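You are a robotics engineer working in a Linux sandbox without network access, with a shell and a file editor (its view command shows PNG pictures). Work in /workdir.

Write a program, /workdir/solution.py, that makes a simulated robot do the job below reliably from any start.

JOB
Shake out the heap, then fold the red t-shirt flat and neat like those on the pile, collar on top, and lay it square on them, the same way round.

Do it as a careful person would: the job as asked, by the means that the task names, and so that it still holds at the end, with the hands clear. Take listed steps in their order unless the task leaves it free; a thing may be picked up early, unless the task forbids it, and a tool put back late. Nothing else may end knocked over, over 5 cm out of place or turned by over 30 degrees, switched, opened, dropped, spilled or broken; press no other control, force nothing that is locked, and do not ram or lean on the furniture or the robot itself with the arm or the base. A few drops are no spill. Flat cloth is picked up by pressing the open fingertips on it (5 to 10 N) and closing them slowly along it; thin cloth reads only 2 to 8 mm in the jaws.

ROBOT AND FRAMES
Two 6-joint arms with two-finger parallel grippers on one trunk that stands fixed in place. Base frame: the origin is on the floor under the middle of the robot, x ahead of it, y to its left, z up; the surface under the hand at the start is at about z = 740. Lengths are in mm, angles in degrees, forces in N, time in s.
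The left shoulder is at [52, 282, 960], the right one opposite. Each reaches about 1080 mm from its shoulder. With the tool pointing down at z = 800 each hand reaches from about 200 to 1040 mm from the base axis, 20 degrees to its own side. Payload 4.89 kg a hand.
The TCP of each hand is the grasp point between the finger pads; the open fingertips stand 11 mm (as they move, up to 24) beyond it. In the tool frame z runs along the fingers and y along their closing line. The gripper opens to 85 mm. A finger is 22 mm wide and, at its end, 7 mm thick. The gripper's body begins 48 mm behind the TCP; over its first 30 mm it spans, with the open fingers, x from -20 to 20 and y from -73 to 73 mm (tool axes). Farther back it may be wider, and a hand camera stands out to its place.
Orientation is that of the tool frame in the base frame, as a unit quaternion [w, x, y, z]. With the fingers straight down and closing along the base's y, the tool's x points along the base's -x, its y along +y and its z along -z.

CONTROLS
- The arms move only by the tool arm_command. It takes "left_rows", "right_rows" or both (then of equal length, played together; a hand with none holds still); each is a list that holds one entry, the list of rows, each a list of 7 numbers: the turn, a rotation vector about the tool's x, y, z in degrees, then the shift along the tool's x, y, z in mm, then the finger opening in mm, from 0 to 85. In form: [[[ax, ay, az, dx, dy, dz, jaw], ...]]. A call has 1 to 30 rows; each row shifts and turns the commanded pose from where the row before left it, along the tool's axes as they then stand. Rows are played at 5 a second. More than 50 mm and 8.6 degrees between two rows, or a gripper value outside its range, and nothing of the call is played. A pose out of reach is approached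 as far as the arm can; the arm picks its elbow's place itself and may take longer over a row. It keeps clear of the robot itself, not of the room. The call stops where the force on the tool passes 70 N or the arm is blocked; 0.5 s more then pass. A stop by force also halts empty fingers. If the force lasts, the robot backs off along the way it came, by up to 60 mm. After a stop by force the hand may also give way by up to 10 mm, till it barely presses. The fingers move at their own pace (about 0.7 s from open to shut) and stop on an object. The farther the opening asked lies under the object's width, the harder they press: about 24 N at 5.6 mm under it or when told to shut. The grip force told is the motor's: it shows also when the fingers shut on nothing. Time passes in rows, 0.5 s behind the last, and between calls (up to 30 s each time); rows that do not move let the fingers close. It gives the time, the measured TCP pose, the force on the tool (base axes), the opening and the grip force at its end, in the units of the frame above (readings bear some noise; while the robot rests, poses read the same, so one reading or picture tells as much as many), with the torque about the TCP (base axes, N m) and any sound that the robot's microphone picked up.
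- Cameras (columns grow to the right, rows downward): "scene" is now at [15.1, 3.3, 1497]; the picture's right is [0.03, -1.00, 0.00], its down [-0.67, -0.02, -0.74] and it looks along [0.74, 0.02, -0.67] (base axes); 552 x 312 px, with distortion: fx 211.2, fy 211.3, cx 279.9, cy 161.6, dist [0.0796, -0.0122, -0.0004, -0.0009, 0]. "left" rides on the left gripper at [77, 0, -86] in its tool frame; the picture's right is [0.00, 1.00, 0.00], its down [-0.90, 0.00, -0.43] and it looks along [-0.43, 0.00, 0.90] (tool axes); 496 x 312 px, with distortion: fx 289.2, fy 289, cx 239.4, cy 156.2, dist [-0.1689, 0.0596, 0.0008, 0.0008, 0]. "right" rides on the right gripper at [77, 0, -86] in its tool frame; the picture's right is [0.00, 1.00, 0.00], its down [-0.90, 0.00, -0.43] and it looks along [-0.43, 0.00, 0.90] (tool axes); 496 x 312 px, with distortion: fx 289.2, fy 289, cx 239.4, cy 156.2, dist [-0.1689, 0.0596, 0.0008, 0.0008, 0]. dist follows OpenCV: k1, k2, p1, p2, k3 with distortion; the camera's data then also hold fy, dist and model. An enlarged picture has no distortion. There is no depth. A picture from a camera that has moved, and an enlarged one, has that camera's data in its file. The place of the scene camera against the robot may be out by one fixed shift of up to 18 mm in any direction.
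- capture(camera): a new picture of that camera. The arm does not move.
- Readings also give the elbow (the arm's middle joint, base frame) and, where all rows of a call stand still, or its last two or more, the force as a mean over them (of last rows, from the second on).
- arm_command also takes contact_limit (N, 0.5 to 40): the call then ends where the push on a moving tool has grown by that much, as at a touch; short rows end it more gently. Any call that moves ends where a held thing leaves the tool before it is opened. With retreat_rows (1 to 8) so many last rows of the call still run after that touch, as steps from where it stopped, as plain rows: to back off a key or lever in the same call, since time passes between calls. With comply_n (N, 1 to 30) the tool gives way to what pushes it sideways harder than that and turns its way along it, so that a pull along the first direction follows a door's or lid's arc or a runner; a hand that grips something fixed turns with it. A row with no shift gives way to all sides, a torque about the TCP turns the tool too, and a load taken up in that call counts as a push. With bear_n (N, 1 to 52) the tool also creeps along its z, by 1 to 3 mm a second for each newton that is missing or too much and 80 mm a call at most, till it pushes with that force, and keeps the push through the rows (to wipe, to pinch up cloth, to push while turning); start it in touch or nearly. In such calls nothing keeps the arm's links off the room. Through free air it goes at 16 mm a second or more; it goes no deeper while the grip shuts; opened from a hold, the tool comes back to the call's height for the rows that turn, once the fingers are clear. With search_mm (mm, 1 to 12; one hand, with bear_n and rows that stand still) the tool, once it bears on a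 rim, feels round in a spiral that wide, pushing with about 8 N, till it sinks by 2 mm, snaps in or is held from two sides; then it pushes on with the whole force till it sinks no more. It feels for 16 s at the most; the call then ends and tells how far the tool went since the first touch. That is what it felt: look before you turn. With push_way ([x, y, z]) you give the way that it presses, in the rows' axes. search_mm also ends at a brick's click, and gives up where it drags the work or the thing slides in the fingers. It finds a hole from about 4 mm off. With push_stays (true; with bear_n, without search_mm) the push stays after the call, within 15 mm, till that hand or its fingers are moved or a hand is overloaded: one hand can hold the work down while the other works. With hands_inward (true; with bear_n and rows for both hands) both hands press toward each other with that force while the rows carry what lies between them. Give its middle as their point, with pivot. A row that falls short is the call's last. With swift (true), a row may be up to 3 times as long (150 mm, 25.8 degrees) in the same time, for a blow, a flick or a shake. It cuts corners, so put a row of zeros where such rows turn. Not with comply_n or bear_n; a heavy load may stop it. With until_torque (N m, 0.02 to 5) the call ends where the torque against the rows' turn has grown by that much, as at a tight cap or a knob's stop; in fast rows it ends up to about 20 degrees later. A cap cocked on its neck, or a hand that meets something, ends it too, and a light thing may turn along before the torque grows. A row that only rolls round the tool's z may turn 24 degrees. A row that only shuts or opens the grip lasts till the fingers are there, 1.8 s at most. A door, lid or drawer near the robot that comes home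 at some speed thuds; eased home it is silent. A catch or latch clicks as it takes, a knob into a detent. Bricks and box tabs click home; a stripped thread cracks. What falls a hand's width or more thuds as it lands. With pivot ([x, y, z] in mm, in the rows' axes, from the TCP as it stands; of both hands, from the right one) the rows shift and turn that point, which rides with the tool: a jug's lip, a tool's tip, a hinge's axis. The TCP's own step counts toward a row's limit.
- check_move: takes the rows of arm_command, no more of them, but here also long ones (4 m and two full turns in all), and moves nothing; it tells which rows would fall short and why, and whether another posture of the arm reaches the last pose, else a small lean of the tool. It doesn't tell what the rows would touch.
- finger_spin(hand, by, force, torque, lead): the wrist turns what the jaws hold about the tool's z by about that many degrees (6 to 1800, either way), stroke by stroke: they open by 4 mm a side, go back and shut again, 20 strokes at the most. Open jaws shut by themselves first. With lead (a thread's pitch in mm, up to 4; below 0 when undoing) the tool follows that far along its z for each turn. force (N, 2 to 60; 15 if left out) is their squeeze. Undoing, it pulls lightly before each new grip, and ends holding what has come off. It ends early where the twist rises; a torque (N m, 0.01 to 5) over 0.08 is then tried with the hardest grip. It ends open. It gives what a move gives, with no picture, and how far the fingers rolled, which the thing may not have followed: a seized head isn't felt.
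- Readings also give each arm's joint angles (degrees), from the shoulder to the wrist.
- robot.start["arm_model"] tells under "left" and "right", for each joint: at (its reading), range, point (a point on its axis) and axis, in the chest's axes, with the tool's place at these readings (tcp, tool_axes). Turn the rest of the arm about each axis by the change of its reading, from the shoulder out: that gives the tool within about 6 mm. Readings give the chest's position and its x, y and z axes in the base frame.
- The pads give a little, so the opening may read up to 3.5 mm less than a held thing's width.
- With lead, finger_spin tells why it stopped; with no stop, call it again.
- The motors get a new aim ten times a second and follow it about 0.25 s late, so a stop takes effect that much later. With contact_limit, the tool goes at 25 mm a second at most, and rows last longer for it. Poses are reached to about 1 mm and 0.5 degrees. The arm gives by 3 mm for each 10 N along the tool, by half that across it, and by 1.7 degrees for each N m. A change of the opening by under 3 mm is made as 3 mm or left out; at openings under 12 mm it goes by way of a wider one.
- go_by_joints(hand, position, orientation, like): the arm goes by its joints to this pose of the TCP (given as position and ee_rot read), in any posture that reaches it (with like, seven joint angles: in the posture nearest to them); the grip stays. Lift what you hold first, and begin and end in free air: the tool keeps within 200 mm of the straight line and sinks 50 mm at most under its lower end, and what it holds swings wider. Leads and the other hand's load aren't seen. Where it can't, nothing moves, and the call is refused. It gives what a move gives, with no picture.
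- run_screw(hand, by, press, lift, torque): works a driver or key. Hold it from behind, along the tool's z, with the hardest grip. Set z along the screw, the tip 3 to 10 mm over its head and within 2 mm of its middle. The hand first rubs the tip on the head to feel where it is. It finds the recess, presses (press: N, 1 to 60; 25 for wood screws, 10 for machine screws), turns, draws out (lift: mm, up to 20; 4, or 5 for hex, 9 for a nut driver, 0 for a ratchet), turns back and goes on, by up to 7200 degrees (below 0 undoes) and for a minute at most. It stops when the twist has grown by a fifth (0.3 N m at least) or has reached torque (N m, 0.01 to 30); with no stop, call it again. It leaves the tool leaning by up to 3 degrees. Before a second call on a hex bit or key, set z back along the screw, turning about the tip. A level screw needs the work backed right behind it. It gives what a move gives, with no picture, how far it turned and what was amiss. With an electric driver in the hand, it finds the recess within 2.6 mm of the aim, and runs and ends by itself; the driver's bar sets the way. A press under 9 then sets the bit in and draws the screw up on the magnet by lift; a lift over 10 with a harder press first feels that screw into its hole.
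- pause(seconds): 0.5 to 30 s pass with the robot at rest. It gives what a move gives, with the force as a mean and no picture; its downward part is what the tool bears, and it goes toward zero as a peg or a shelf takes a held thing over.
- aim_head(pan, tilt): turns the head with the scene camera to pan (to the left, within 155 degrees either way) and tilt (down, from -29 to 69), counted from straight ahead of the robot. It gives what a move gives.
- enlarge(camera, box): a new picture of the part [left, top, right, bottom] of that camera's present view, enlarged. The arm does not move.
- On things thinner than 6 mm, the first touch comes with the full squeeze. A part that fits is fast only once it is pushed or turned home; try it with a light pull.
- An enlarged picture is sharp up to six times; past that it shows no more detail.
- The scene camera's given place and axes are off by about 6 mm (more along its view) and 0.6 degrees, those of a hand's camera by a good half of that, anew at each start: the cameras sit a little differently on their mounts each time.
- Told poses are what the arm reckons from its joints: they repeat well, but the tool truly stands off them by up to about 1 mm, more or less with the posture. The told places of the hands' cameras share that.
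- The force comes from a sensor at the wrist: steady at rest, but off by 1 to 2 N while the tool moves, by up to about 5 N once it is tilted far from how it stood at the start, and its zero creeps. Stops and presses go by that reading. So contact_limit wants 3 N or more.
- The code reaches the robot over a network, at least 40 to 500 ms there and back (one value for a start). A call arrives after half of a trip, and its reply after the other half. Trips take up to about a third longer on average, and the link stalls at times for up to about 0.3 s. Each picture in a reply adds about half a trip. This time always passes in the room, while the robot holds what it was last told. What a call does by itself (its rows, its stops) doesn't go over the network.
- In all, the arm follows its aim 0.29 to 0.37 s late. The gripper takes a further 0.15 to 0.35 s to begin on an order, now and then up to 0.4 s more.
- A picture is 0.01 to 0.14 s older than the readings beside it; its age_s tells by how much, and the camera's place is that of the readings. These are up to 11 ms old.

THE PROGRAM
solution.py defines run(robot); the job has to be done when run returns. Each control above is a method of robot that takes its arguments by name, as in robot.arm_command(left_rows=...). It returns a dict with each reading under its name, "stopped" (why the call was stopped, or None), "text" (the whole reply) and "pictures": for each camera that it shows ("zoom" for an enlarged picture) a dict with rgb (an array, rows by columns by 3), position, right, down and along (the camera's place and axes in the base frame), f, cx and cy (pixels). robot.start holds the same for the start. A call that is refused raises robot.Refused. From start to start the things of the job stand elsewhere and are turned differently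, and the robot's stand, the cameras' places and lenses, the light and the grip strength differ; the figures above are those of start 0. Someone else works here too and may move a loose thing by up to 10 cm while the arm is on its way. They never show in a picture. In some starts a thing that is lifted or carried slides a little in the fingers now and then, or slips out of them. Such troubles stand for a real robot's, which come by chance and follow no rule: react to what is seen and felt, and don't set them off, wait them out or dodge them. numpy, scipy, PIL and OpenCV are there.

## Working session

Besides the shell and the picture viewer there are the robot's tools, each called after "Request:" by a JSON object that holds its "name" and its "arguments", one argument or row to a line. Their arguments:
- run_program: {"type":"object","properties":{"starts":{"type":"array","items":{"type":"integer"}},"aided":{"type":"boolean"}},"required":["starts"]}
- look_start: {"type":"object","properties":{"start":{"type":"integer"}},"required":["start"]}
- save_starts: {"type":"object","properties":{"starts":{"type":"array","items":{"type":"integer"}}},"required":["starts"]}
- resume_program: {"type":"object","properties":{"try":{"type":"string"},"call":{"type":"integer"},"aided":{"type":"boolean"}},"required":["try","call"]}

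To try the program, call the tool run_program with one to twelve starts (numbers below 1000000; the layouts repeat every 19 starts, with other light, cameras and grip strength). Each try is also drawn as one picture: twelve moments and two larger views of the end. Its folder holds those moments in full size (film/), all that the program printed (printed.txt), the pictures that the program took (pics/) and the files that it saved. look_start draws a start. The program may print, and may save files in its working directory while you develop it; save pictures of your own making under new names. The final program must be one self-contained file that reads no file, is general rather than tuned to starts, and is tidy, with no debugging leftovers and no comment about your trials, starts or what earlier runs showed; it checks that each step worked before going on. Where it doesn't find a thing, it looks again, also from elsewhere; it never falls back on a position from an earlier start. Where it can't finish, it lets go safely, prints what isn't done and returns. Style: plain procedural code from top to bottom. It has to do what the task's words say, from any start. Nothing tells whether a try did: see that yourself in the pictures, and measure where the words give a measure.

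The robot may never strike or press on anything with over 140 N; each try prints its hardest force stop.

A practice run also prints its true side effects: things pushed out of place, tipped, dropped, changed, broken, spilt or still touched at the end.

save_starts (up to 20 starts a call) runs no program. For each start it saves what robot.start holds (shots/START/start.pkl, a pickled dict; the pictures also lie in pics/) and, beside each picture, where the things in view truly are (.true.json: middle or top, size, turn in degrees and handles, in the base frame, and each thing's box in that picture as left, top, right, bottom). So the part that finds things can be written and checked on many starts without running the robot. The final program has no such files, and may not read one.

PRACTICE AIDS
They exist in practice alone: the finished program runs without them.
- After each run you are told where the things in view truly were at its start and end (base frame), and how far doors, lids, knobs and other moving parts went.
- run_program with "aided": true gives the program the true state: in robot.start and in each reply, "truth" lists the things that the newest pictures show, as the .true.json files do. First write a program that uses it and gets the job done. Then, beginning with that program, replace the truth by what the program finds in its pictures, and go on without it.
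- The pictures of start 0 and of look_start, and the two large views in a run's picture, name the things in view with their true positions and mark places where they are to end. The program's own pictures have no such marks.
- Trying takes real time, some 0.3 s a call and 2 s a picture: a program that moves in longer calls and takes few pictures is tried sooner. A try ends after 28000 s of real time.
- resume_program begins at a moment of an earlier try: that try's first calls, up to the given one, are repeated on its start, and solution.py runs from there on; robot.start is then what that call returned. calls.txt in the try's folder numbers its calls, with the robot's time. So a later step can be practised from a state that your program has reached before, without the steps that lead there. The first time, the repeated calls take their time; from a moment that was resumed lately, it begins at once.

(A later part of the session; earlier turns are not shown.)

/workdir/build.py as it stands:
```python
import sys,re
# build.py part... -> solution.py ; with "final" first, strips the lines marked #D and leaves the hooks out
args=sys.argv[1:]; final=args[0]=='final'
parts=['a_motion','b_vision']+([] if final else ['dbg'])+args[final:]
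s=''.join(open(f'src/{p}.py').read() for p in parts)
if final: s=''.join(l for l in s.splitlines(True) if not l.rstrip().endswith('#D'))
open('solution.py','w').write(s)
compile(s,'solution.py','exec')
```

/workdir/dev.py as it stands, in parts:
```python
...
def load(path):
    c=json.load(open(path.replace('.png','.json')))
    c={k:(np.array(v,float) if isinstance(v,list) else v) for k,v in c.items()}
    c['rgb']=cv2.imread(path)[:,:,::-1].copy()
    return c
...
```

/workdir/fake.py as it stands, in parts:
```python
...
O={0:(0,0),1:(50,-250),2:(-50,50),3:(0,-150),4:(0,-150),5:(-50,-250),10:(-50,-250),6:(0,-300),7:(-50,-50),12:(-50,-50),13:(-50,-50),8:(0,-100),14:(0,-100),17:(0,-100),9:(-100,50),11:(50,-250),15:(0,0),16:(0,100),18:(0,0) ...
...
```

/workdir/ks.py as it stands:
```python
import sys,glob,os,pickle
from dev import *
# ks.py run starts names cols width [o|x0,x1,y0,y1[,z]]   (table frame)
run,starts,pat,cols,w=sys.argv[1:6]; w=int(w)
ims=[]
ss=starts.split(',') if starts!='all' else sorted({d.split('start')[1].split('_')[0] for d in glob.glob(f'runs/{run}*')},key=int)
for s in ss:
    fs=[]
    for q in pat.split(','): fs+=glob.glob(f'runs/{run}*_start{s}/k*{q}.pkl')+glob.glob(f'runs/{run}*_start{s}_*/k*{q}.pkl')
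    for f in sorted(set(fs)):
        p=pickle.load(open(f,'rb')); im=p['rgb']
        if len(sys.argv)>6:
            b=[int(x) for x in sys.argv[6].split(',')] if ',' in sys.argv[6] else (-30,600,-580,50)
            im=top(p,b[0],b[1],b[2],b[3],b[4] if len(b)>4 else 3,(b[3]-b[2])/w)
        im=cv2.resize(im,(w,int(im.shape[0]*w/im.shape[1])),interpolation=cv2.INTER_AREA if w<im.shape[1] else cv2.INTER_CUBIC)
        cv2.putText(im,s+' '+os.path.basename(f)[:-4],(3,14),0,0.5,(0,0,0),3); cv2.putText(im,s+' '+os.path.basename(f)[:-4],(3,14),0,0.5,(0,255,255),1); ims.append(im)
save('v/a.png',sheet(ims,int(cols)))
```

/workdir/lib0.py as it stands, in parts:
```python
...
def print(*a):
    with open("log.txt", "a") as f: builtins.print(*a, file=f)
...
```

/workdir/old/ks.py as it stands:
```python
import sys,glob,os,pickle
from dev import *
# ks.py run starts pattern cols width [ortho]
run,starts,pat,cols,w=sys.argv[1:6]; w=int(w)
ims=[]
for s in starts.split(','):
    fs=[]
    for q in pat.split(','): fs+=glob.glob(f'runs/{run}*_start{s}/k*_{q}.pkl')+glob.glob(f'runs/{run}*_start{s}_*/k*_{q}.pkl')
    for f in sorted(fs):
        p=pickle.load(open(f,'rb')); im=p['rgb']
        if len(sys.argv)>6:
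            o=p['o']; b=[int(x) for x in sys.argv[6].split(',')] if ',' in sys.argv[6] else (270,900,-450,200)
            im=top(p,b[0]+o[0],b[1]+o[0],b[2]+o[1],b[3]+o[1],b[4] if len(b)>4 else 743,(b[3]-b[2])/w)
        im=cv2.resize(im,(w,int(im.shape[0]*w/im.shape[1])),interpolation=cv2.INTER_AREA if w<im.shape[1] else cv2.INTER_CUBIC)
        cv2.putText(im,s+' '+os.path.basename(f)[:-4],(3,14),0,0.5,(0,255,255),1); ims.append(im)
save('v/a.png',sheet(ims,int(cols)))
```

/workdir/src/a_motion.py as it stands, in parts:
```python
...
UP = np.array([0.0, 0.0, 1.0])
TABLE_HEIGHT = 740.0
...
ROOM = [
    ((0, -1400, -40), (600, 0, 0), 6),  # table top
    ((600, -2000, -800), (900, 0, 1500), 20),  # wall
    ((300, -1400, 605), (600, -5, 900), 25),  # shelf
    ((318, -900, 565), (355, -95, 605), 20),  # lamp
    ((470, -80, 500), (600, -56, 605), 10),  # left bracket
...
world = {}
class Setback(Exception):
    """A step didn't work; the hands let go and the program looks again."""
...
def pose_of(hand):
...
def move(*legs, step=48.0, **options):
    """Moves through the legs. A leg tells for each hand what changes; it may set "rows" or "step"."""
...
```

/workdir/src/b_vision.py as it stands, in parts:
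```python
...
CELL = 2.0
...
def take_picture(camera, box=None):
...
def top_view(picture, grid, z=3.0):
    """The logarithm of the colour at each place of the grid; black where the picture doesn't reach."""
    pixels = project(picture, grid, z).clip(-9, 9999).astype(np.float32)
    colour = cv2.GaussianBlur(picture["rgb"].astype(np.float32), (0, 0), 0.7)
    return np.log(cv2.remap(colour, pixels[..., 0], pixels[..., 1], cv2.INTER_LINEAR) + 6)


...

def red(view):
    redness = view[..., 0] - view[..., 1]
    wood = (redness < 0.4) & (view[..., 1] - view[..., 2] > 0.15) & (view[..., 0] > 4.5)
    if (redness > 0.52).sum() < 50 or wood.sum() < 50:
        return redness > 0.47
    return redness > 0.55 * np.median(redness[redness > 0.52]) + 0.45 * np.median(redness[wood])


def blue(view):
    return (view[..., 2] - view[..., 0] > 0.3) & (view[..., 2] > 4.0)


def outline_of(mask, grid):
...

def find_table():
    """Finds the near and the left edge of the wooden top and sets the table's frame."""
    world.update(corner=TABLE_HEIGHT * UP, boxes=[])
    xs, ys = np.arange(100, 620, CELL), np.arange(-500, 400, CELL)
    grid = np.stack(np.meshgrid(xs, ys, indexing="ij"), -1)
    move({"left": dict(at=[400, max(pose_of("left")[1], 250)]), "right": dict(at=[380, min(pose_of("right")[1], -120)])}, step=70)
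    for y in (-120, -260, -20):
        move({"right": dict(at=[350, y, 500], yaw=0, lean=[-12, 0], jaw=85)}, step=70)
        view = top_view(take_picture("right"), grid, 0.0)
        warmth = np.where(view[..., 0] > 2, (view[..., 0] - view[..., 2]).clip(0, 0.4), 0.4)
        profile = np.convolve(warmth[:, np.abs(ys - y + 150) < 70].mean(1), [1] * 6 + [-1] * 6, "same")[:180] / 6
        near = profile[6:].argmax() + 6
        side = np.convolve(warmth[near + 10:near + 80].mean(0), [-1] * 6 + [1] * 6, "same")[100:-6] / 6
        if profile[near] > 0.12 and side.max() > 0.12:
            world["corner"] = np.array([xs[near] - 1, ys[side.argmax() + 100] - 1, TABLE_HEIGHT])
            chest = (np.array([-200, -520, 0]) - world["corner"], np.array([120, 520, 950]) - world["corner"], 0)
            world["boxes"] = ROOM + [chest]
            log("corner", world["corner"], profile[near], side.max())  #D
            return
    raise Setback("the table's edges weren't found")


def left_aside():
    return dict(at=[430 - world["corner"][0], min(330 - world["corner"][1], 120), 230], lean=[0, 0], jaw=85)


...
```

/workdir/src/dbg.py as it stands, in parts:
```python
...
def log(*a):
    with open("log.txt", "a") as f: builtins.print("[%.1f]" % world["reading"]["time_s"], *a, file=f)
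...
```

Request:
{"name": "run_program", "arguments": {
  "starts": [12,13,14,15,16,17,18],
  "aided": true
}}

```text
start 12: the program ran to its end; ended at 19 s after 14 calls; force stops 0; side effects: none; picture: runs/009_start12/film.png
truly, at the start (base frame, mm): red t-shirt middle [700.0, -41.0, 772.0], its own corners (two of the hem, then the upper outer ends) [[723.0, 35.0, 741.0], [705.0, -36.0, 741.0], [590.0, -53.0, 741.0], [791.0, -16.0, 741.0]], the middle of its top edge [649.0, -112.0, 745.0], 21% lying open; door middle [764.0, 549.0, 999.0], turned to 0.0 degrees (shut 0.0, open 100.0); folded blue t-shirt middle [520.0, -525.0, 779.0], turned -121.0 degrees; folded yellow t-shirt middle [528.0, -522.0, 758.0], turned -123.0 degrees; white laundry board middle [526.0, -524.0, 744.0], turned -122.0 degrees; light switch rocker middle [834.0, -100.0, 1193.0], turned to 7.0 degrees (shut -7.0, open 7.0)
truly, at the end (base frame, mm): red t-shirt middle [700.0, -41.0, 772.0], its own corners (two of the hem, then the upper outer ends) [[723.0, 35.0, 741.0], [705.0, -36.0, 741.0], [590.0, -53.0, 741.0], [791.0, -16.0, 741.0]], the middle of its top edge [649.0, -112.0, 745.0], 21% lying open; light switch rocker middle [834.0, -100.0, 1193.0], turned to 7.0 degrees (shut -7.0, open 7.0)
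truly, parts that move: door turns from 0 (shut) to 100 (open) degrees: 0 at the start, 0 to 0 on the way, 0 at the end; light switch rocker turns from -7 (shut) to 7 (open) degrees: 7 at the start, 7 to 7 on the way, 7 at the end

start 13: the program crashed; ended at 6 s after 7 calls; force stops 0; side effects: none; picture: runs/009_start13/film.png
truly, at the start (base frame, mm): red t-shirt middle [765.0, -21.0, 772.0], its own corners (two of the hem, then the upper outer ends) [[784.0, 56.0, 741.0], [771.0, -16.0, 741.0], [657.0, -41.0, 741.0], [846.0, 10.0, 746.0]], the middle of its top edge [721.0, -96.0, 745.0], 20% lying open; light switch rocker middle [834.0, -100.0, 1193.0], turned to 7.0 degrees (shut -7.0, open 7.0); door middle [764.0, 549.0, 999.0], turned to 0.0 degrees (shut 0.0, open 100.0)
truly, at the end (base frame, mm): red t-shirt middle [765.0, -21.0, 772.0], its own corners (two of the hem, then the upper outer ends) [[784.0, 56.0, 741.0], [771.0, -16.0, 741.0], [657.0, -41.0, 741.0], [846.0, 10.0, 746.0]], the middle of its top edge [721.0, -96.0, 745.0], 20% lying open
truly, parts that move: light switch rocker turns from -7 (shut) to 7 (open) degrees: 7 at the start, 7 to 7 on the way, 7 at the end; door turns from 0 (shut) to 100 (open) degrees: 0 at the start, 0 to 0 on the way, 0 at the end
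Traceback (most recent call last):
  File "solution.py", line 381, in run
    tag("table"); find_table()
                  ~~~~~~~~~~^^
  File "solution.py", line 333, in find_table
    raise Setback("the table's edges weren't found")
<run_path>.Setback: the table's edges weren't found

start 14: the program ran to its end; ended at 15 s after 12 calls; force stops 0; side effects: none; picture: runs/009_start14/film.png
truly, at the start (base frame, mm): red t-shirt middle [821.0, -106.0, 772.0], its own corners (two of the hem, then the upper outer ends) [[828.0, -27.0, 741.0], [827.0, -100.0, 741.0], [719.0, -143.0, 741.0], [885.0, -63.0, 744.0]], the middle of its top edge [789.0, -187.0, 745.0], 20% lying open; door middle [814.0, 499.0, 999.0], turned to 0.0 degrees (shut 0.0, open 100.0); light switch rocker middle [884.0, -150.0, 1193.0], turned to 7.0 degrees (shut -7.0, open 7.0); folded blue t-shirt middle [536.0, -601.0, 779.0], turned -92.0 degrees; folded yellow t-shirt middle [546.0, -600.0, 758.0], turned -95.0 degrees
truly, at the end (base frame, mm): red t-shirt middle [821.0, -106.0, 772.0], its own corners (two of the hem, then the upper outer ends) [[828.0, -27.0, 741.0], [827.0, -100.0, 741.0], [719.0, -143.0, 741.0], [885.0, -63.0, 744.0]], the middle of its top edge [789.0, -187.0, 745.0], 20% lying open; light switch rocker middle [884.0, -150.0, 1193.0], turned to 7.0 degrees (shut -7.0, open 7.0)
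truly, parts that move: door turns from 0 (shut) to 100 (open) degrees: 0 at the start, 0 to 0 on the way, 0 at the end; light switch rocker turns from -7 (shut) to 7 (open) degrees: 7 at the start, 7 to 7 on the way, 7 at the end

start 15: the program ran to its end; ended at 22 s after 14 calls; force stops 0; side effects: none; picture: runs/009_start15/film.png
truly, at the start (base frame, mm): red t-shirt middle [769.0, 8.0, 772.0], its own corners (two of the hem, then the upper outer ends) [[788.0, 85.0, 741.0], [774.0, 14.0, 741.0], [660.0, -9.0, 741.0], [859.0, 38.0, 741.0]], the middle of its top edge [722.0, -65.0, 745.0], 20% lying open; door middle [814.0, 599.0, 999.0], turned to 0.0 degrees (shut 0.0, open 100.0); folded blue t-shirt middle [574.0, -496.0, 779.0], turned -104.0 degrees; folded yellow t-shirt middle [584.0, -496.0, 758.0], turned -107.0 degrees; white laundry board middle [580.0, -493.0, 744.0], turned -106.0 degrees; light switch rocker middle [884.0, -50.0, 1193.0], turned to 7.0 degrees (shut -7.0, open 7.0)
truly, at the end (base frame, mm): red t-shirt middle [769.0, 8.0, 772.0], its own corners (two of the hem, then the upper outer ends) [[788.0, 85.0, 741.0], [774.0, 14.0, 741.0], [660.0, -9.0, 741.0], [859.0, 38.0, 741.0]], the middle of its top edge [722.0, -65.0, 745.0], 20% lying open; light switch rocker middle [884.0, -50.0, 1193.0], turned to 7.0 degrees (shut -7.0, open 7.0)
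truly, parts that move: door turns from 0 (shut) to 100 (open) degrees: 0 at the start, 0 to 0 on the way, 0 at the end; light switch rocker turns from -7 (shut) to 7 (open) degrees: 7 at the start, 7 to 7 on the way, 7 at the end

start 16: the program crashed; ended at 6 s after 7 calls; force stops 0; side effects: none; picture: runs/009_start16/film.png
truly, at the start (base frame, mm): red t-shirt middle [835.0, 140.0, 773.0], its own corners (two of the hem, then the upper outer ends) [[802.0, 211.0, 741.0], [839.0, 148.0, 741.0], [769.0, 55.0, 741.0], [882.0, 221.0, 741.0]], the middle of its top edge [851.0, 53.0, 745.0], 20% lying open; door middle [814.0, 699.0, 999.0], turned to 0.0 degrees (shut 0.0, open 100.0); light switch rocker middle [884.0, 50.0, 1193.0], turned to 7.0 degrees (shut -7.0, open 7.0); folded blue t-shirt middle [634.0, -465.0, 779.0], turned -103.0 degrees
truly, at the end (base frame, mm): red t-shirt middle [835.0, 140.0, 773.0], its own corners (two of the hem, then the upper outer ends) [[802.0, 211.0, 741.0], [839.0, 148.0, 741.0], [769.0, 55.0, 741.0], [882.0, 221.0, 741.0]], the middle of its top edge [851.0, 53.0, 745.0], 20% lying open
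truly, parts that move: door turns from 0 (shut) to 100 (open) degrees: 0 at the start, 0 to 0 on the way, 0 at the end; light switch rocker turns from -7 (shut) to 7 (open) degrees: 7 at the start, 7 to 7 on the way, 7 at the end
Traceback (most recent call last):
  File "solution.py", line 381, in run
    tag("table"); find_table()
                  ~~~~~~~~~~^^
  File "solution.py", line 333, in find_table
    raise Setback("the table's edges weren't found")
<run_path>.Setback: the table's edges weren't found

start 17: the program crashed; ended at 6 s after 7 calls; force stops 0; side effects: none; picture: runs/009_start17/film.png
truly, at the start (base frame, mm): red t-shirt middle [762.0, -69.0, 772.0], its own corners (two of the hem, then the upper outer ends) [[791.0, 6.0, 741.0], [768.0, -64.0, 741.0], [652.0, -73.0, 741.0], [855.0, -50.0, 741.0]], the middle of its top edge [707.0, -136.0, 745.0], 21% lying open; light switch rocker middle [884.0, -150.0, 1193.0], turned to 7.0 degrees (shut -7.0, open 7.0)
truly, at the end (base frame, mm): red t-shirt middle [762.0, -69.0, 772.0], its own corners (two of the hem, then the upper outer ends) [[791.0, 6.0, 741.0], [768.0, -64.0, 741.0], [652.0, -73.0, 741.0], [855.0, -50.0, 741.0]], the middle of its top edge [707.0, -136.0, 745.0], 21% lying open
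truly, parts that move: light switch rocker turns from -7 (shut) to 7 (open) degrees: 7 at the start, 7 to 7 on the way, 7 at the end
Traceback (most recent call last):
  File "solution.py", line 381, in run
    tag("table"); find_table()
                  ~~~~~~~~~~^^
  File "solution.py", line 333, in find_table
    raise Setback("the table's edges weren't found")
<run_path>.Setback: the table's edges weren't found

start 18: the program ran to its end; ended at 14 s after 14 calls; force stops 0; side effects: none; picture: runs/009_start18/film.png
truly, at the start (base frame, mm): red t-shirt middle [829.0, -15.0, 773.0], its own corners (two of the hem, then the upper outer ends) [[823.0, 64.0, 742.0], [835.0, -8.0, 741.0], [734.0, -69.0, 741.0], [882.0, 39.0, 747.0]], the middle of its top edge [811.0, -101.0, 745.0], 19% lying open; folded blue t-shirt middle [621.0, -494.0, 779.0], turned -99.0 degrees; folded yellow t-shirt middle [631.0, -497.0, 758.0], turned -101.0 degrees; white laundry board middle [627.0, -490.0, 744.0], turned -100.0 degrees; door middle [814.0, 599.0, 999.0], turned to 0.0 degrees (shut 0.0, open 100.0); light switch rocker middle [884.0, -50.0, 1193.0], turned to 7.0 degrees (shut -7.0, open 7.0)
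truly, at the end (base frame, mm): red t-shirt middle [829.0, -15.0, 773.0], its own corners (two of the hem, then the upper outer ends) [[823.0, 64.0, 742.0], [835.0, -8.0, 741.0], [734.0, -69.0, 741.0], [882.0, 39.0, 747.0]], the middle of its top edge [811.0, -101.0, 745.0], 19% lying open; light switch rocker middle [884.0, -50.0, 1193.0], turned to 7.0 degrees (shut -7.0, open 7.0)
truly, parts that move: door turns from 0 (shut) to 100 (open) degrees: 0 at the start, 0 to 0 on the way, 0 at the end; light switch rocker turns from -7 (shut) to 7 (open) degrees: 7 at the start, 7 to 7 on the way, 7 at the end
```

```bash
cd /workdir; grep -h corner runs/00[89]*/log.txt /dev/null | cut -c1-70 | head -20; python ks.py 008 4,5,6,11 01_table 4 380; cp v/a.png v/b.png; python ks.py 00[89] all heap 4 380 330,600,-270,30
```

```text
[3.9] corner [305. 139. 740.] 0.2511165638764699 0.25269873936971027
[5.3] corner [ 349. -111.  740.] 0.2154893825451533 0.1862387036283811
[6.9] corner [ 257. -103.  740.] 0.22107825800776482 0.125178096195062
[5.1] corner [253. 197. 740.] 0.20712615797917047 0.2031475951274236
[3.8] corner [309.  -7. 740.] 0.23097758616010347 0.17921234170595804
[3.2] corner [253.  89. 740.] 0.182826140585045 0.17510962300002575
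[4.4] corner [299.  39. 740.] 0.23539247612158457 0.1893819347023964
[4.1] corner [147. 191. 740.] 0.3184048921490709 0.15631430596113205
[5.4] corner [247.  87. 740.] 0.2380372037490209 0.1692804197470347
[3.4] corner [299.  33. 740.] 0.19594295074542364 0.19169105341037115
[5.8] corner [309. 151. 740.] 0.22281303505102792 0.19931251058975855
[5.2] corner [299. 137. 740.] 0.19296953827142715 0.20894535879294077
```

View /workdir/v/b.png

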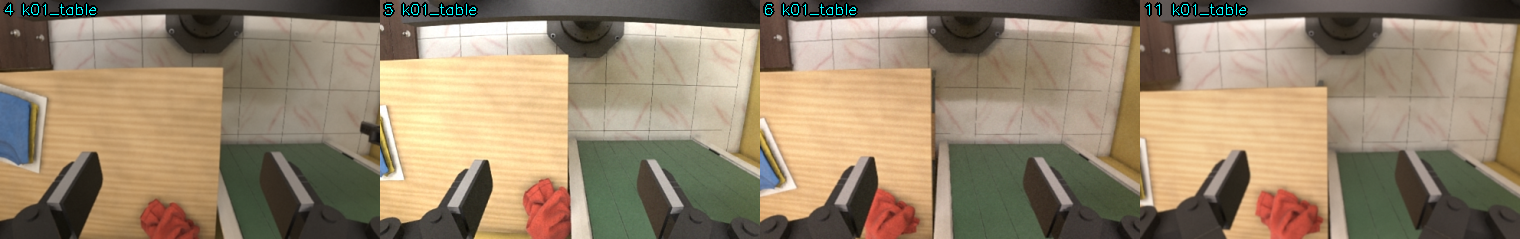

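View /workdir/v/a.png

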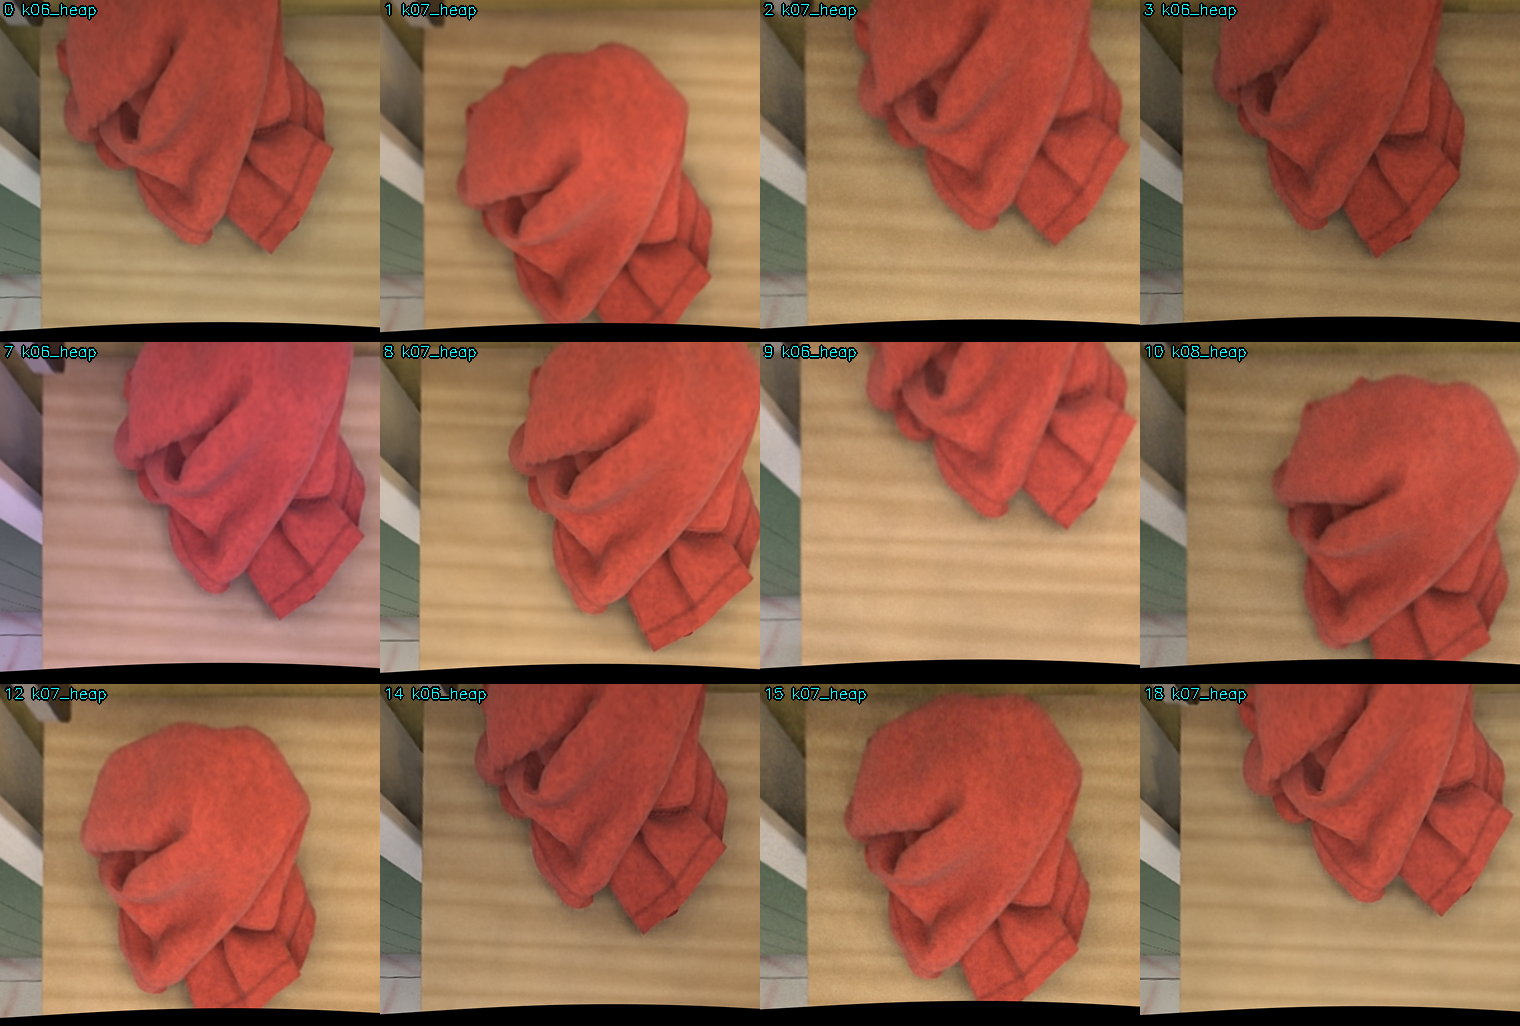

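```bash
cd /workdir; python - <<'E'
s=open('src/b_vision.py').read()
a=s.index('def red(view)'); b=s.index('def blue(view)')
s=s[:a]+'''def red(view):
    """Splits red from the rest at a level that follows the picture's colour cast."""
    redness = view[..., 0] - view[..., 1]
    values = redness[(view[..., 0] > 4.2) & (redness > -0.1)]
    level = 0.52
    for _ in range(3):
        if min((values > level).sum(), (values < level).sum()) > 50:
            level = max(0.4, (np.median(values[values > level]) + np.median(values[values < level])) / 2)
    return (redness > level) & (view[..., 0] > 3.4)


'''+s[b:]
a=s.index('def find_table()'); b=s.index('def left_aside')
s=s[:a]+'''def table_corner(picture):
    """Where the warm, bright top ends toward the robot and to the left, or None."""
    xs, ys = np.arange(150, 620, CELL), np.arange(-450, 400, CELL)
    view = top_view(picture, np.stack(np.meshgrid(xs, ys, indexing="ij"), -1), 0.0)
    warmth = view[..., 0] - view[..., 2] + 0.3 * view.mean(-1).clip(4.5, None)
    rise = cv2.filter2D(warmth, -1, np.array([[-1.0]] * 5 + [[0.0]] + [[1.0]] * 5) / 5)
    fall = cv2.filter2D(warmth, -1, np.array([[1.0] * 5 + [0.0] + [-1.0] * 5]) / 5)
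    fronts = np.median(rise[:150, 60:140], 1)
    near = fronts.argmax()
    sides = np.median(fall[near + 10:near + 80, 100:], 0)
    if min(fronts.max(), sides.max()) < 0.1:
        return None
    return np.array([xs[near], ys[sides.argmax() + 100], TABLE_HEIGHT])


def find_table():
    world.update(corner=TABLE_HEIGHT * UP, boxes=[])
    move({"left": dict(at=[400, max(pose_of("left")[1], 250)]),
          "right": dict(at=[380, min(pose_of("right")[1], -120)])}, step=70)
    for y in (-120, -240, -20):
        move({"right": dict(at=[350, y, 500], yaw=0, lean=[-8, 0], jaw=85)}, step=70)
        corner = table_corner(take_picture("right"))
        if corner is not None:
            chest = (np.array([-200, -520, 0]) - corner, np.array([120, 520, 950]) - corner, 0)
            world.update(corner=corner, boxes=ROOM + [chest])
            log("corner", corner)  #D
            return
    raise Setback("the table's edges weren't found")


'''+s[b:]
open('src/b_vision.py','w').write(s)
E
python build.py t_look; cd /tmp/f; python - <<'E'
import sys,glob; sys.path.insert(0,'/workdir')
from fake import *; import solution as S
for st in range(19):
    out=[]
    for f in sorted(glob.glob(f'/workdir/runs/00[89]_start{st}/k*_table.pkl')):
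        c=S.table_corner(pickle.load(open(f,'rb')))
        out.append(None if c is None else (c[:2]-[300,150]-O[st]).tolist())
    print(st,out)
E
cd /workdir; python ks.py 00[89] all pilez 4 380
```

```text
0 [[4.0, -12.0]]
1 [[0.0, -12.0], [0.0, -14.0]]
2 [[4.0, -6.0], [2.0, -4.0]]
3 [[10.0, -10.0]]
4 [[-2.0, -10.0], [-2.0, -10.0], [-2.0, -10.0]]
5 [[12.0, -8.0], [12.0, -8.0], [12.0, -4.0]]
6 [[2.0, -4.0], [4.0, 524.0], [2.0, -4.0]]
7 [[4.0, -12.0]]
8 [[0.0, -14.0], [0.0, -12.0]]
9 [[4.0, -12.0]]
10 [[8.0, -8.0], [6.0, -8.0], [8.0, -6.0]]
11 [[0.0, -12.0], [0.0, -14.0], [2.0, -10.0]]
12 [[0.0, -14.0], [-2.0, -14.0]]
13 [[6.0, -14.0], [6.0, -16.0], [6.0, -12.0]]
14 [[2.0, -20.0]]
15 [[10.0, -2.0], [10.0, 0.0]]
16 [[2.0, -12.0], [2.0, -14.0], [2.0, -12.0]]
17 [[8.0, -8.0], [8.0, -8.0], [10.0, -6.0]]
18 [[0.0, -12.0], [0.0, -14.0]]
```

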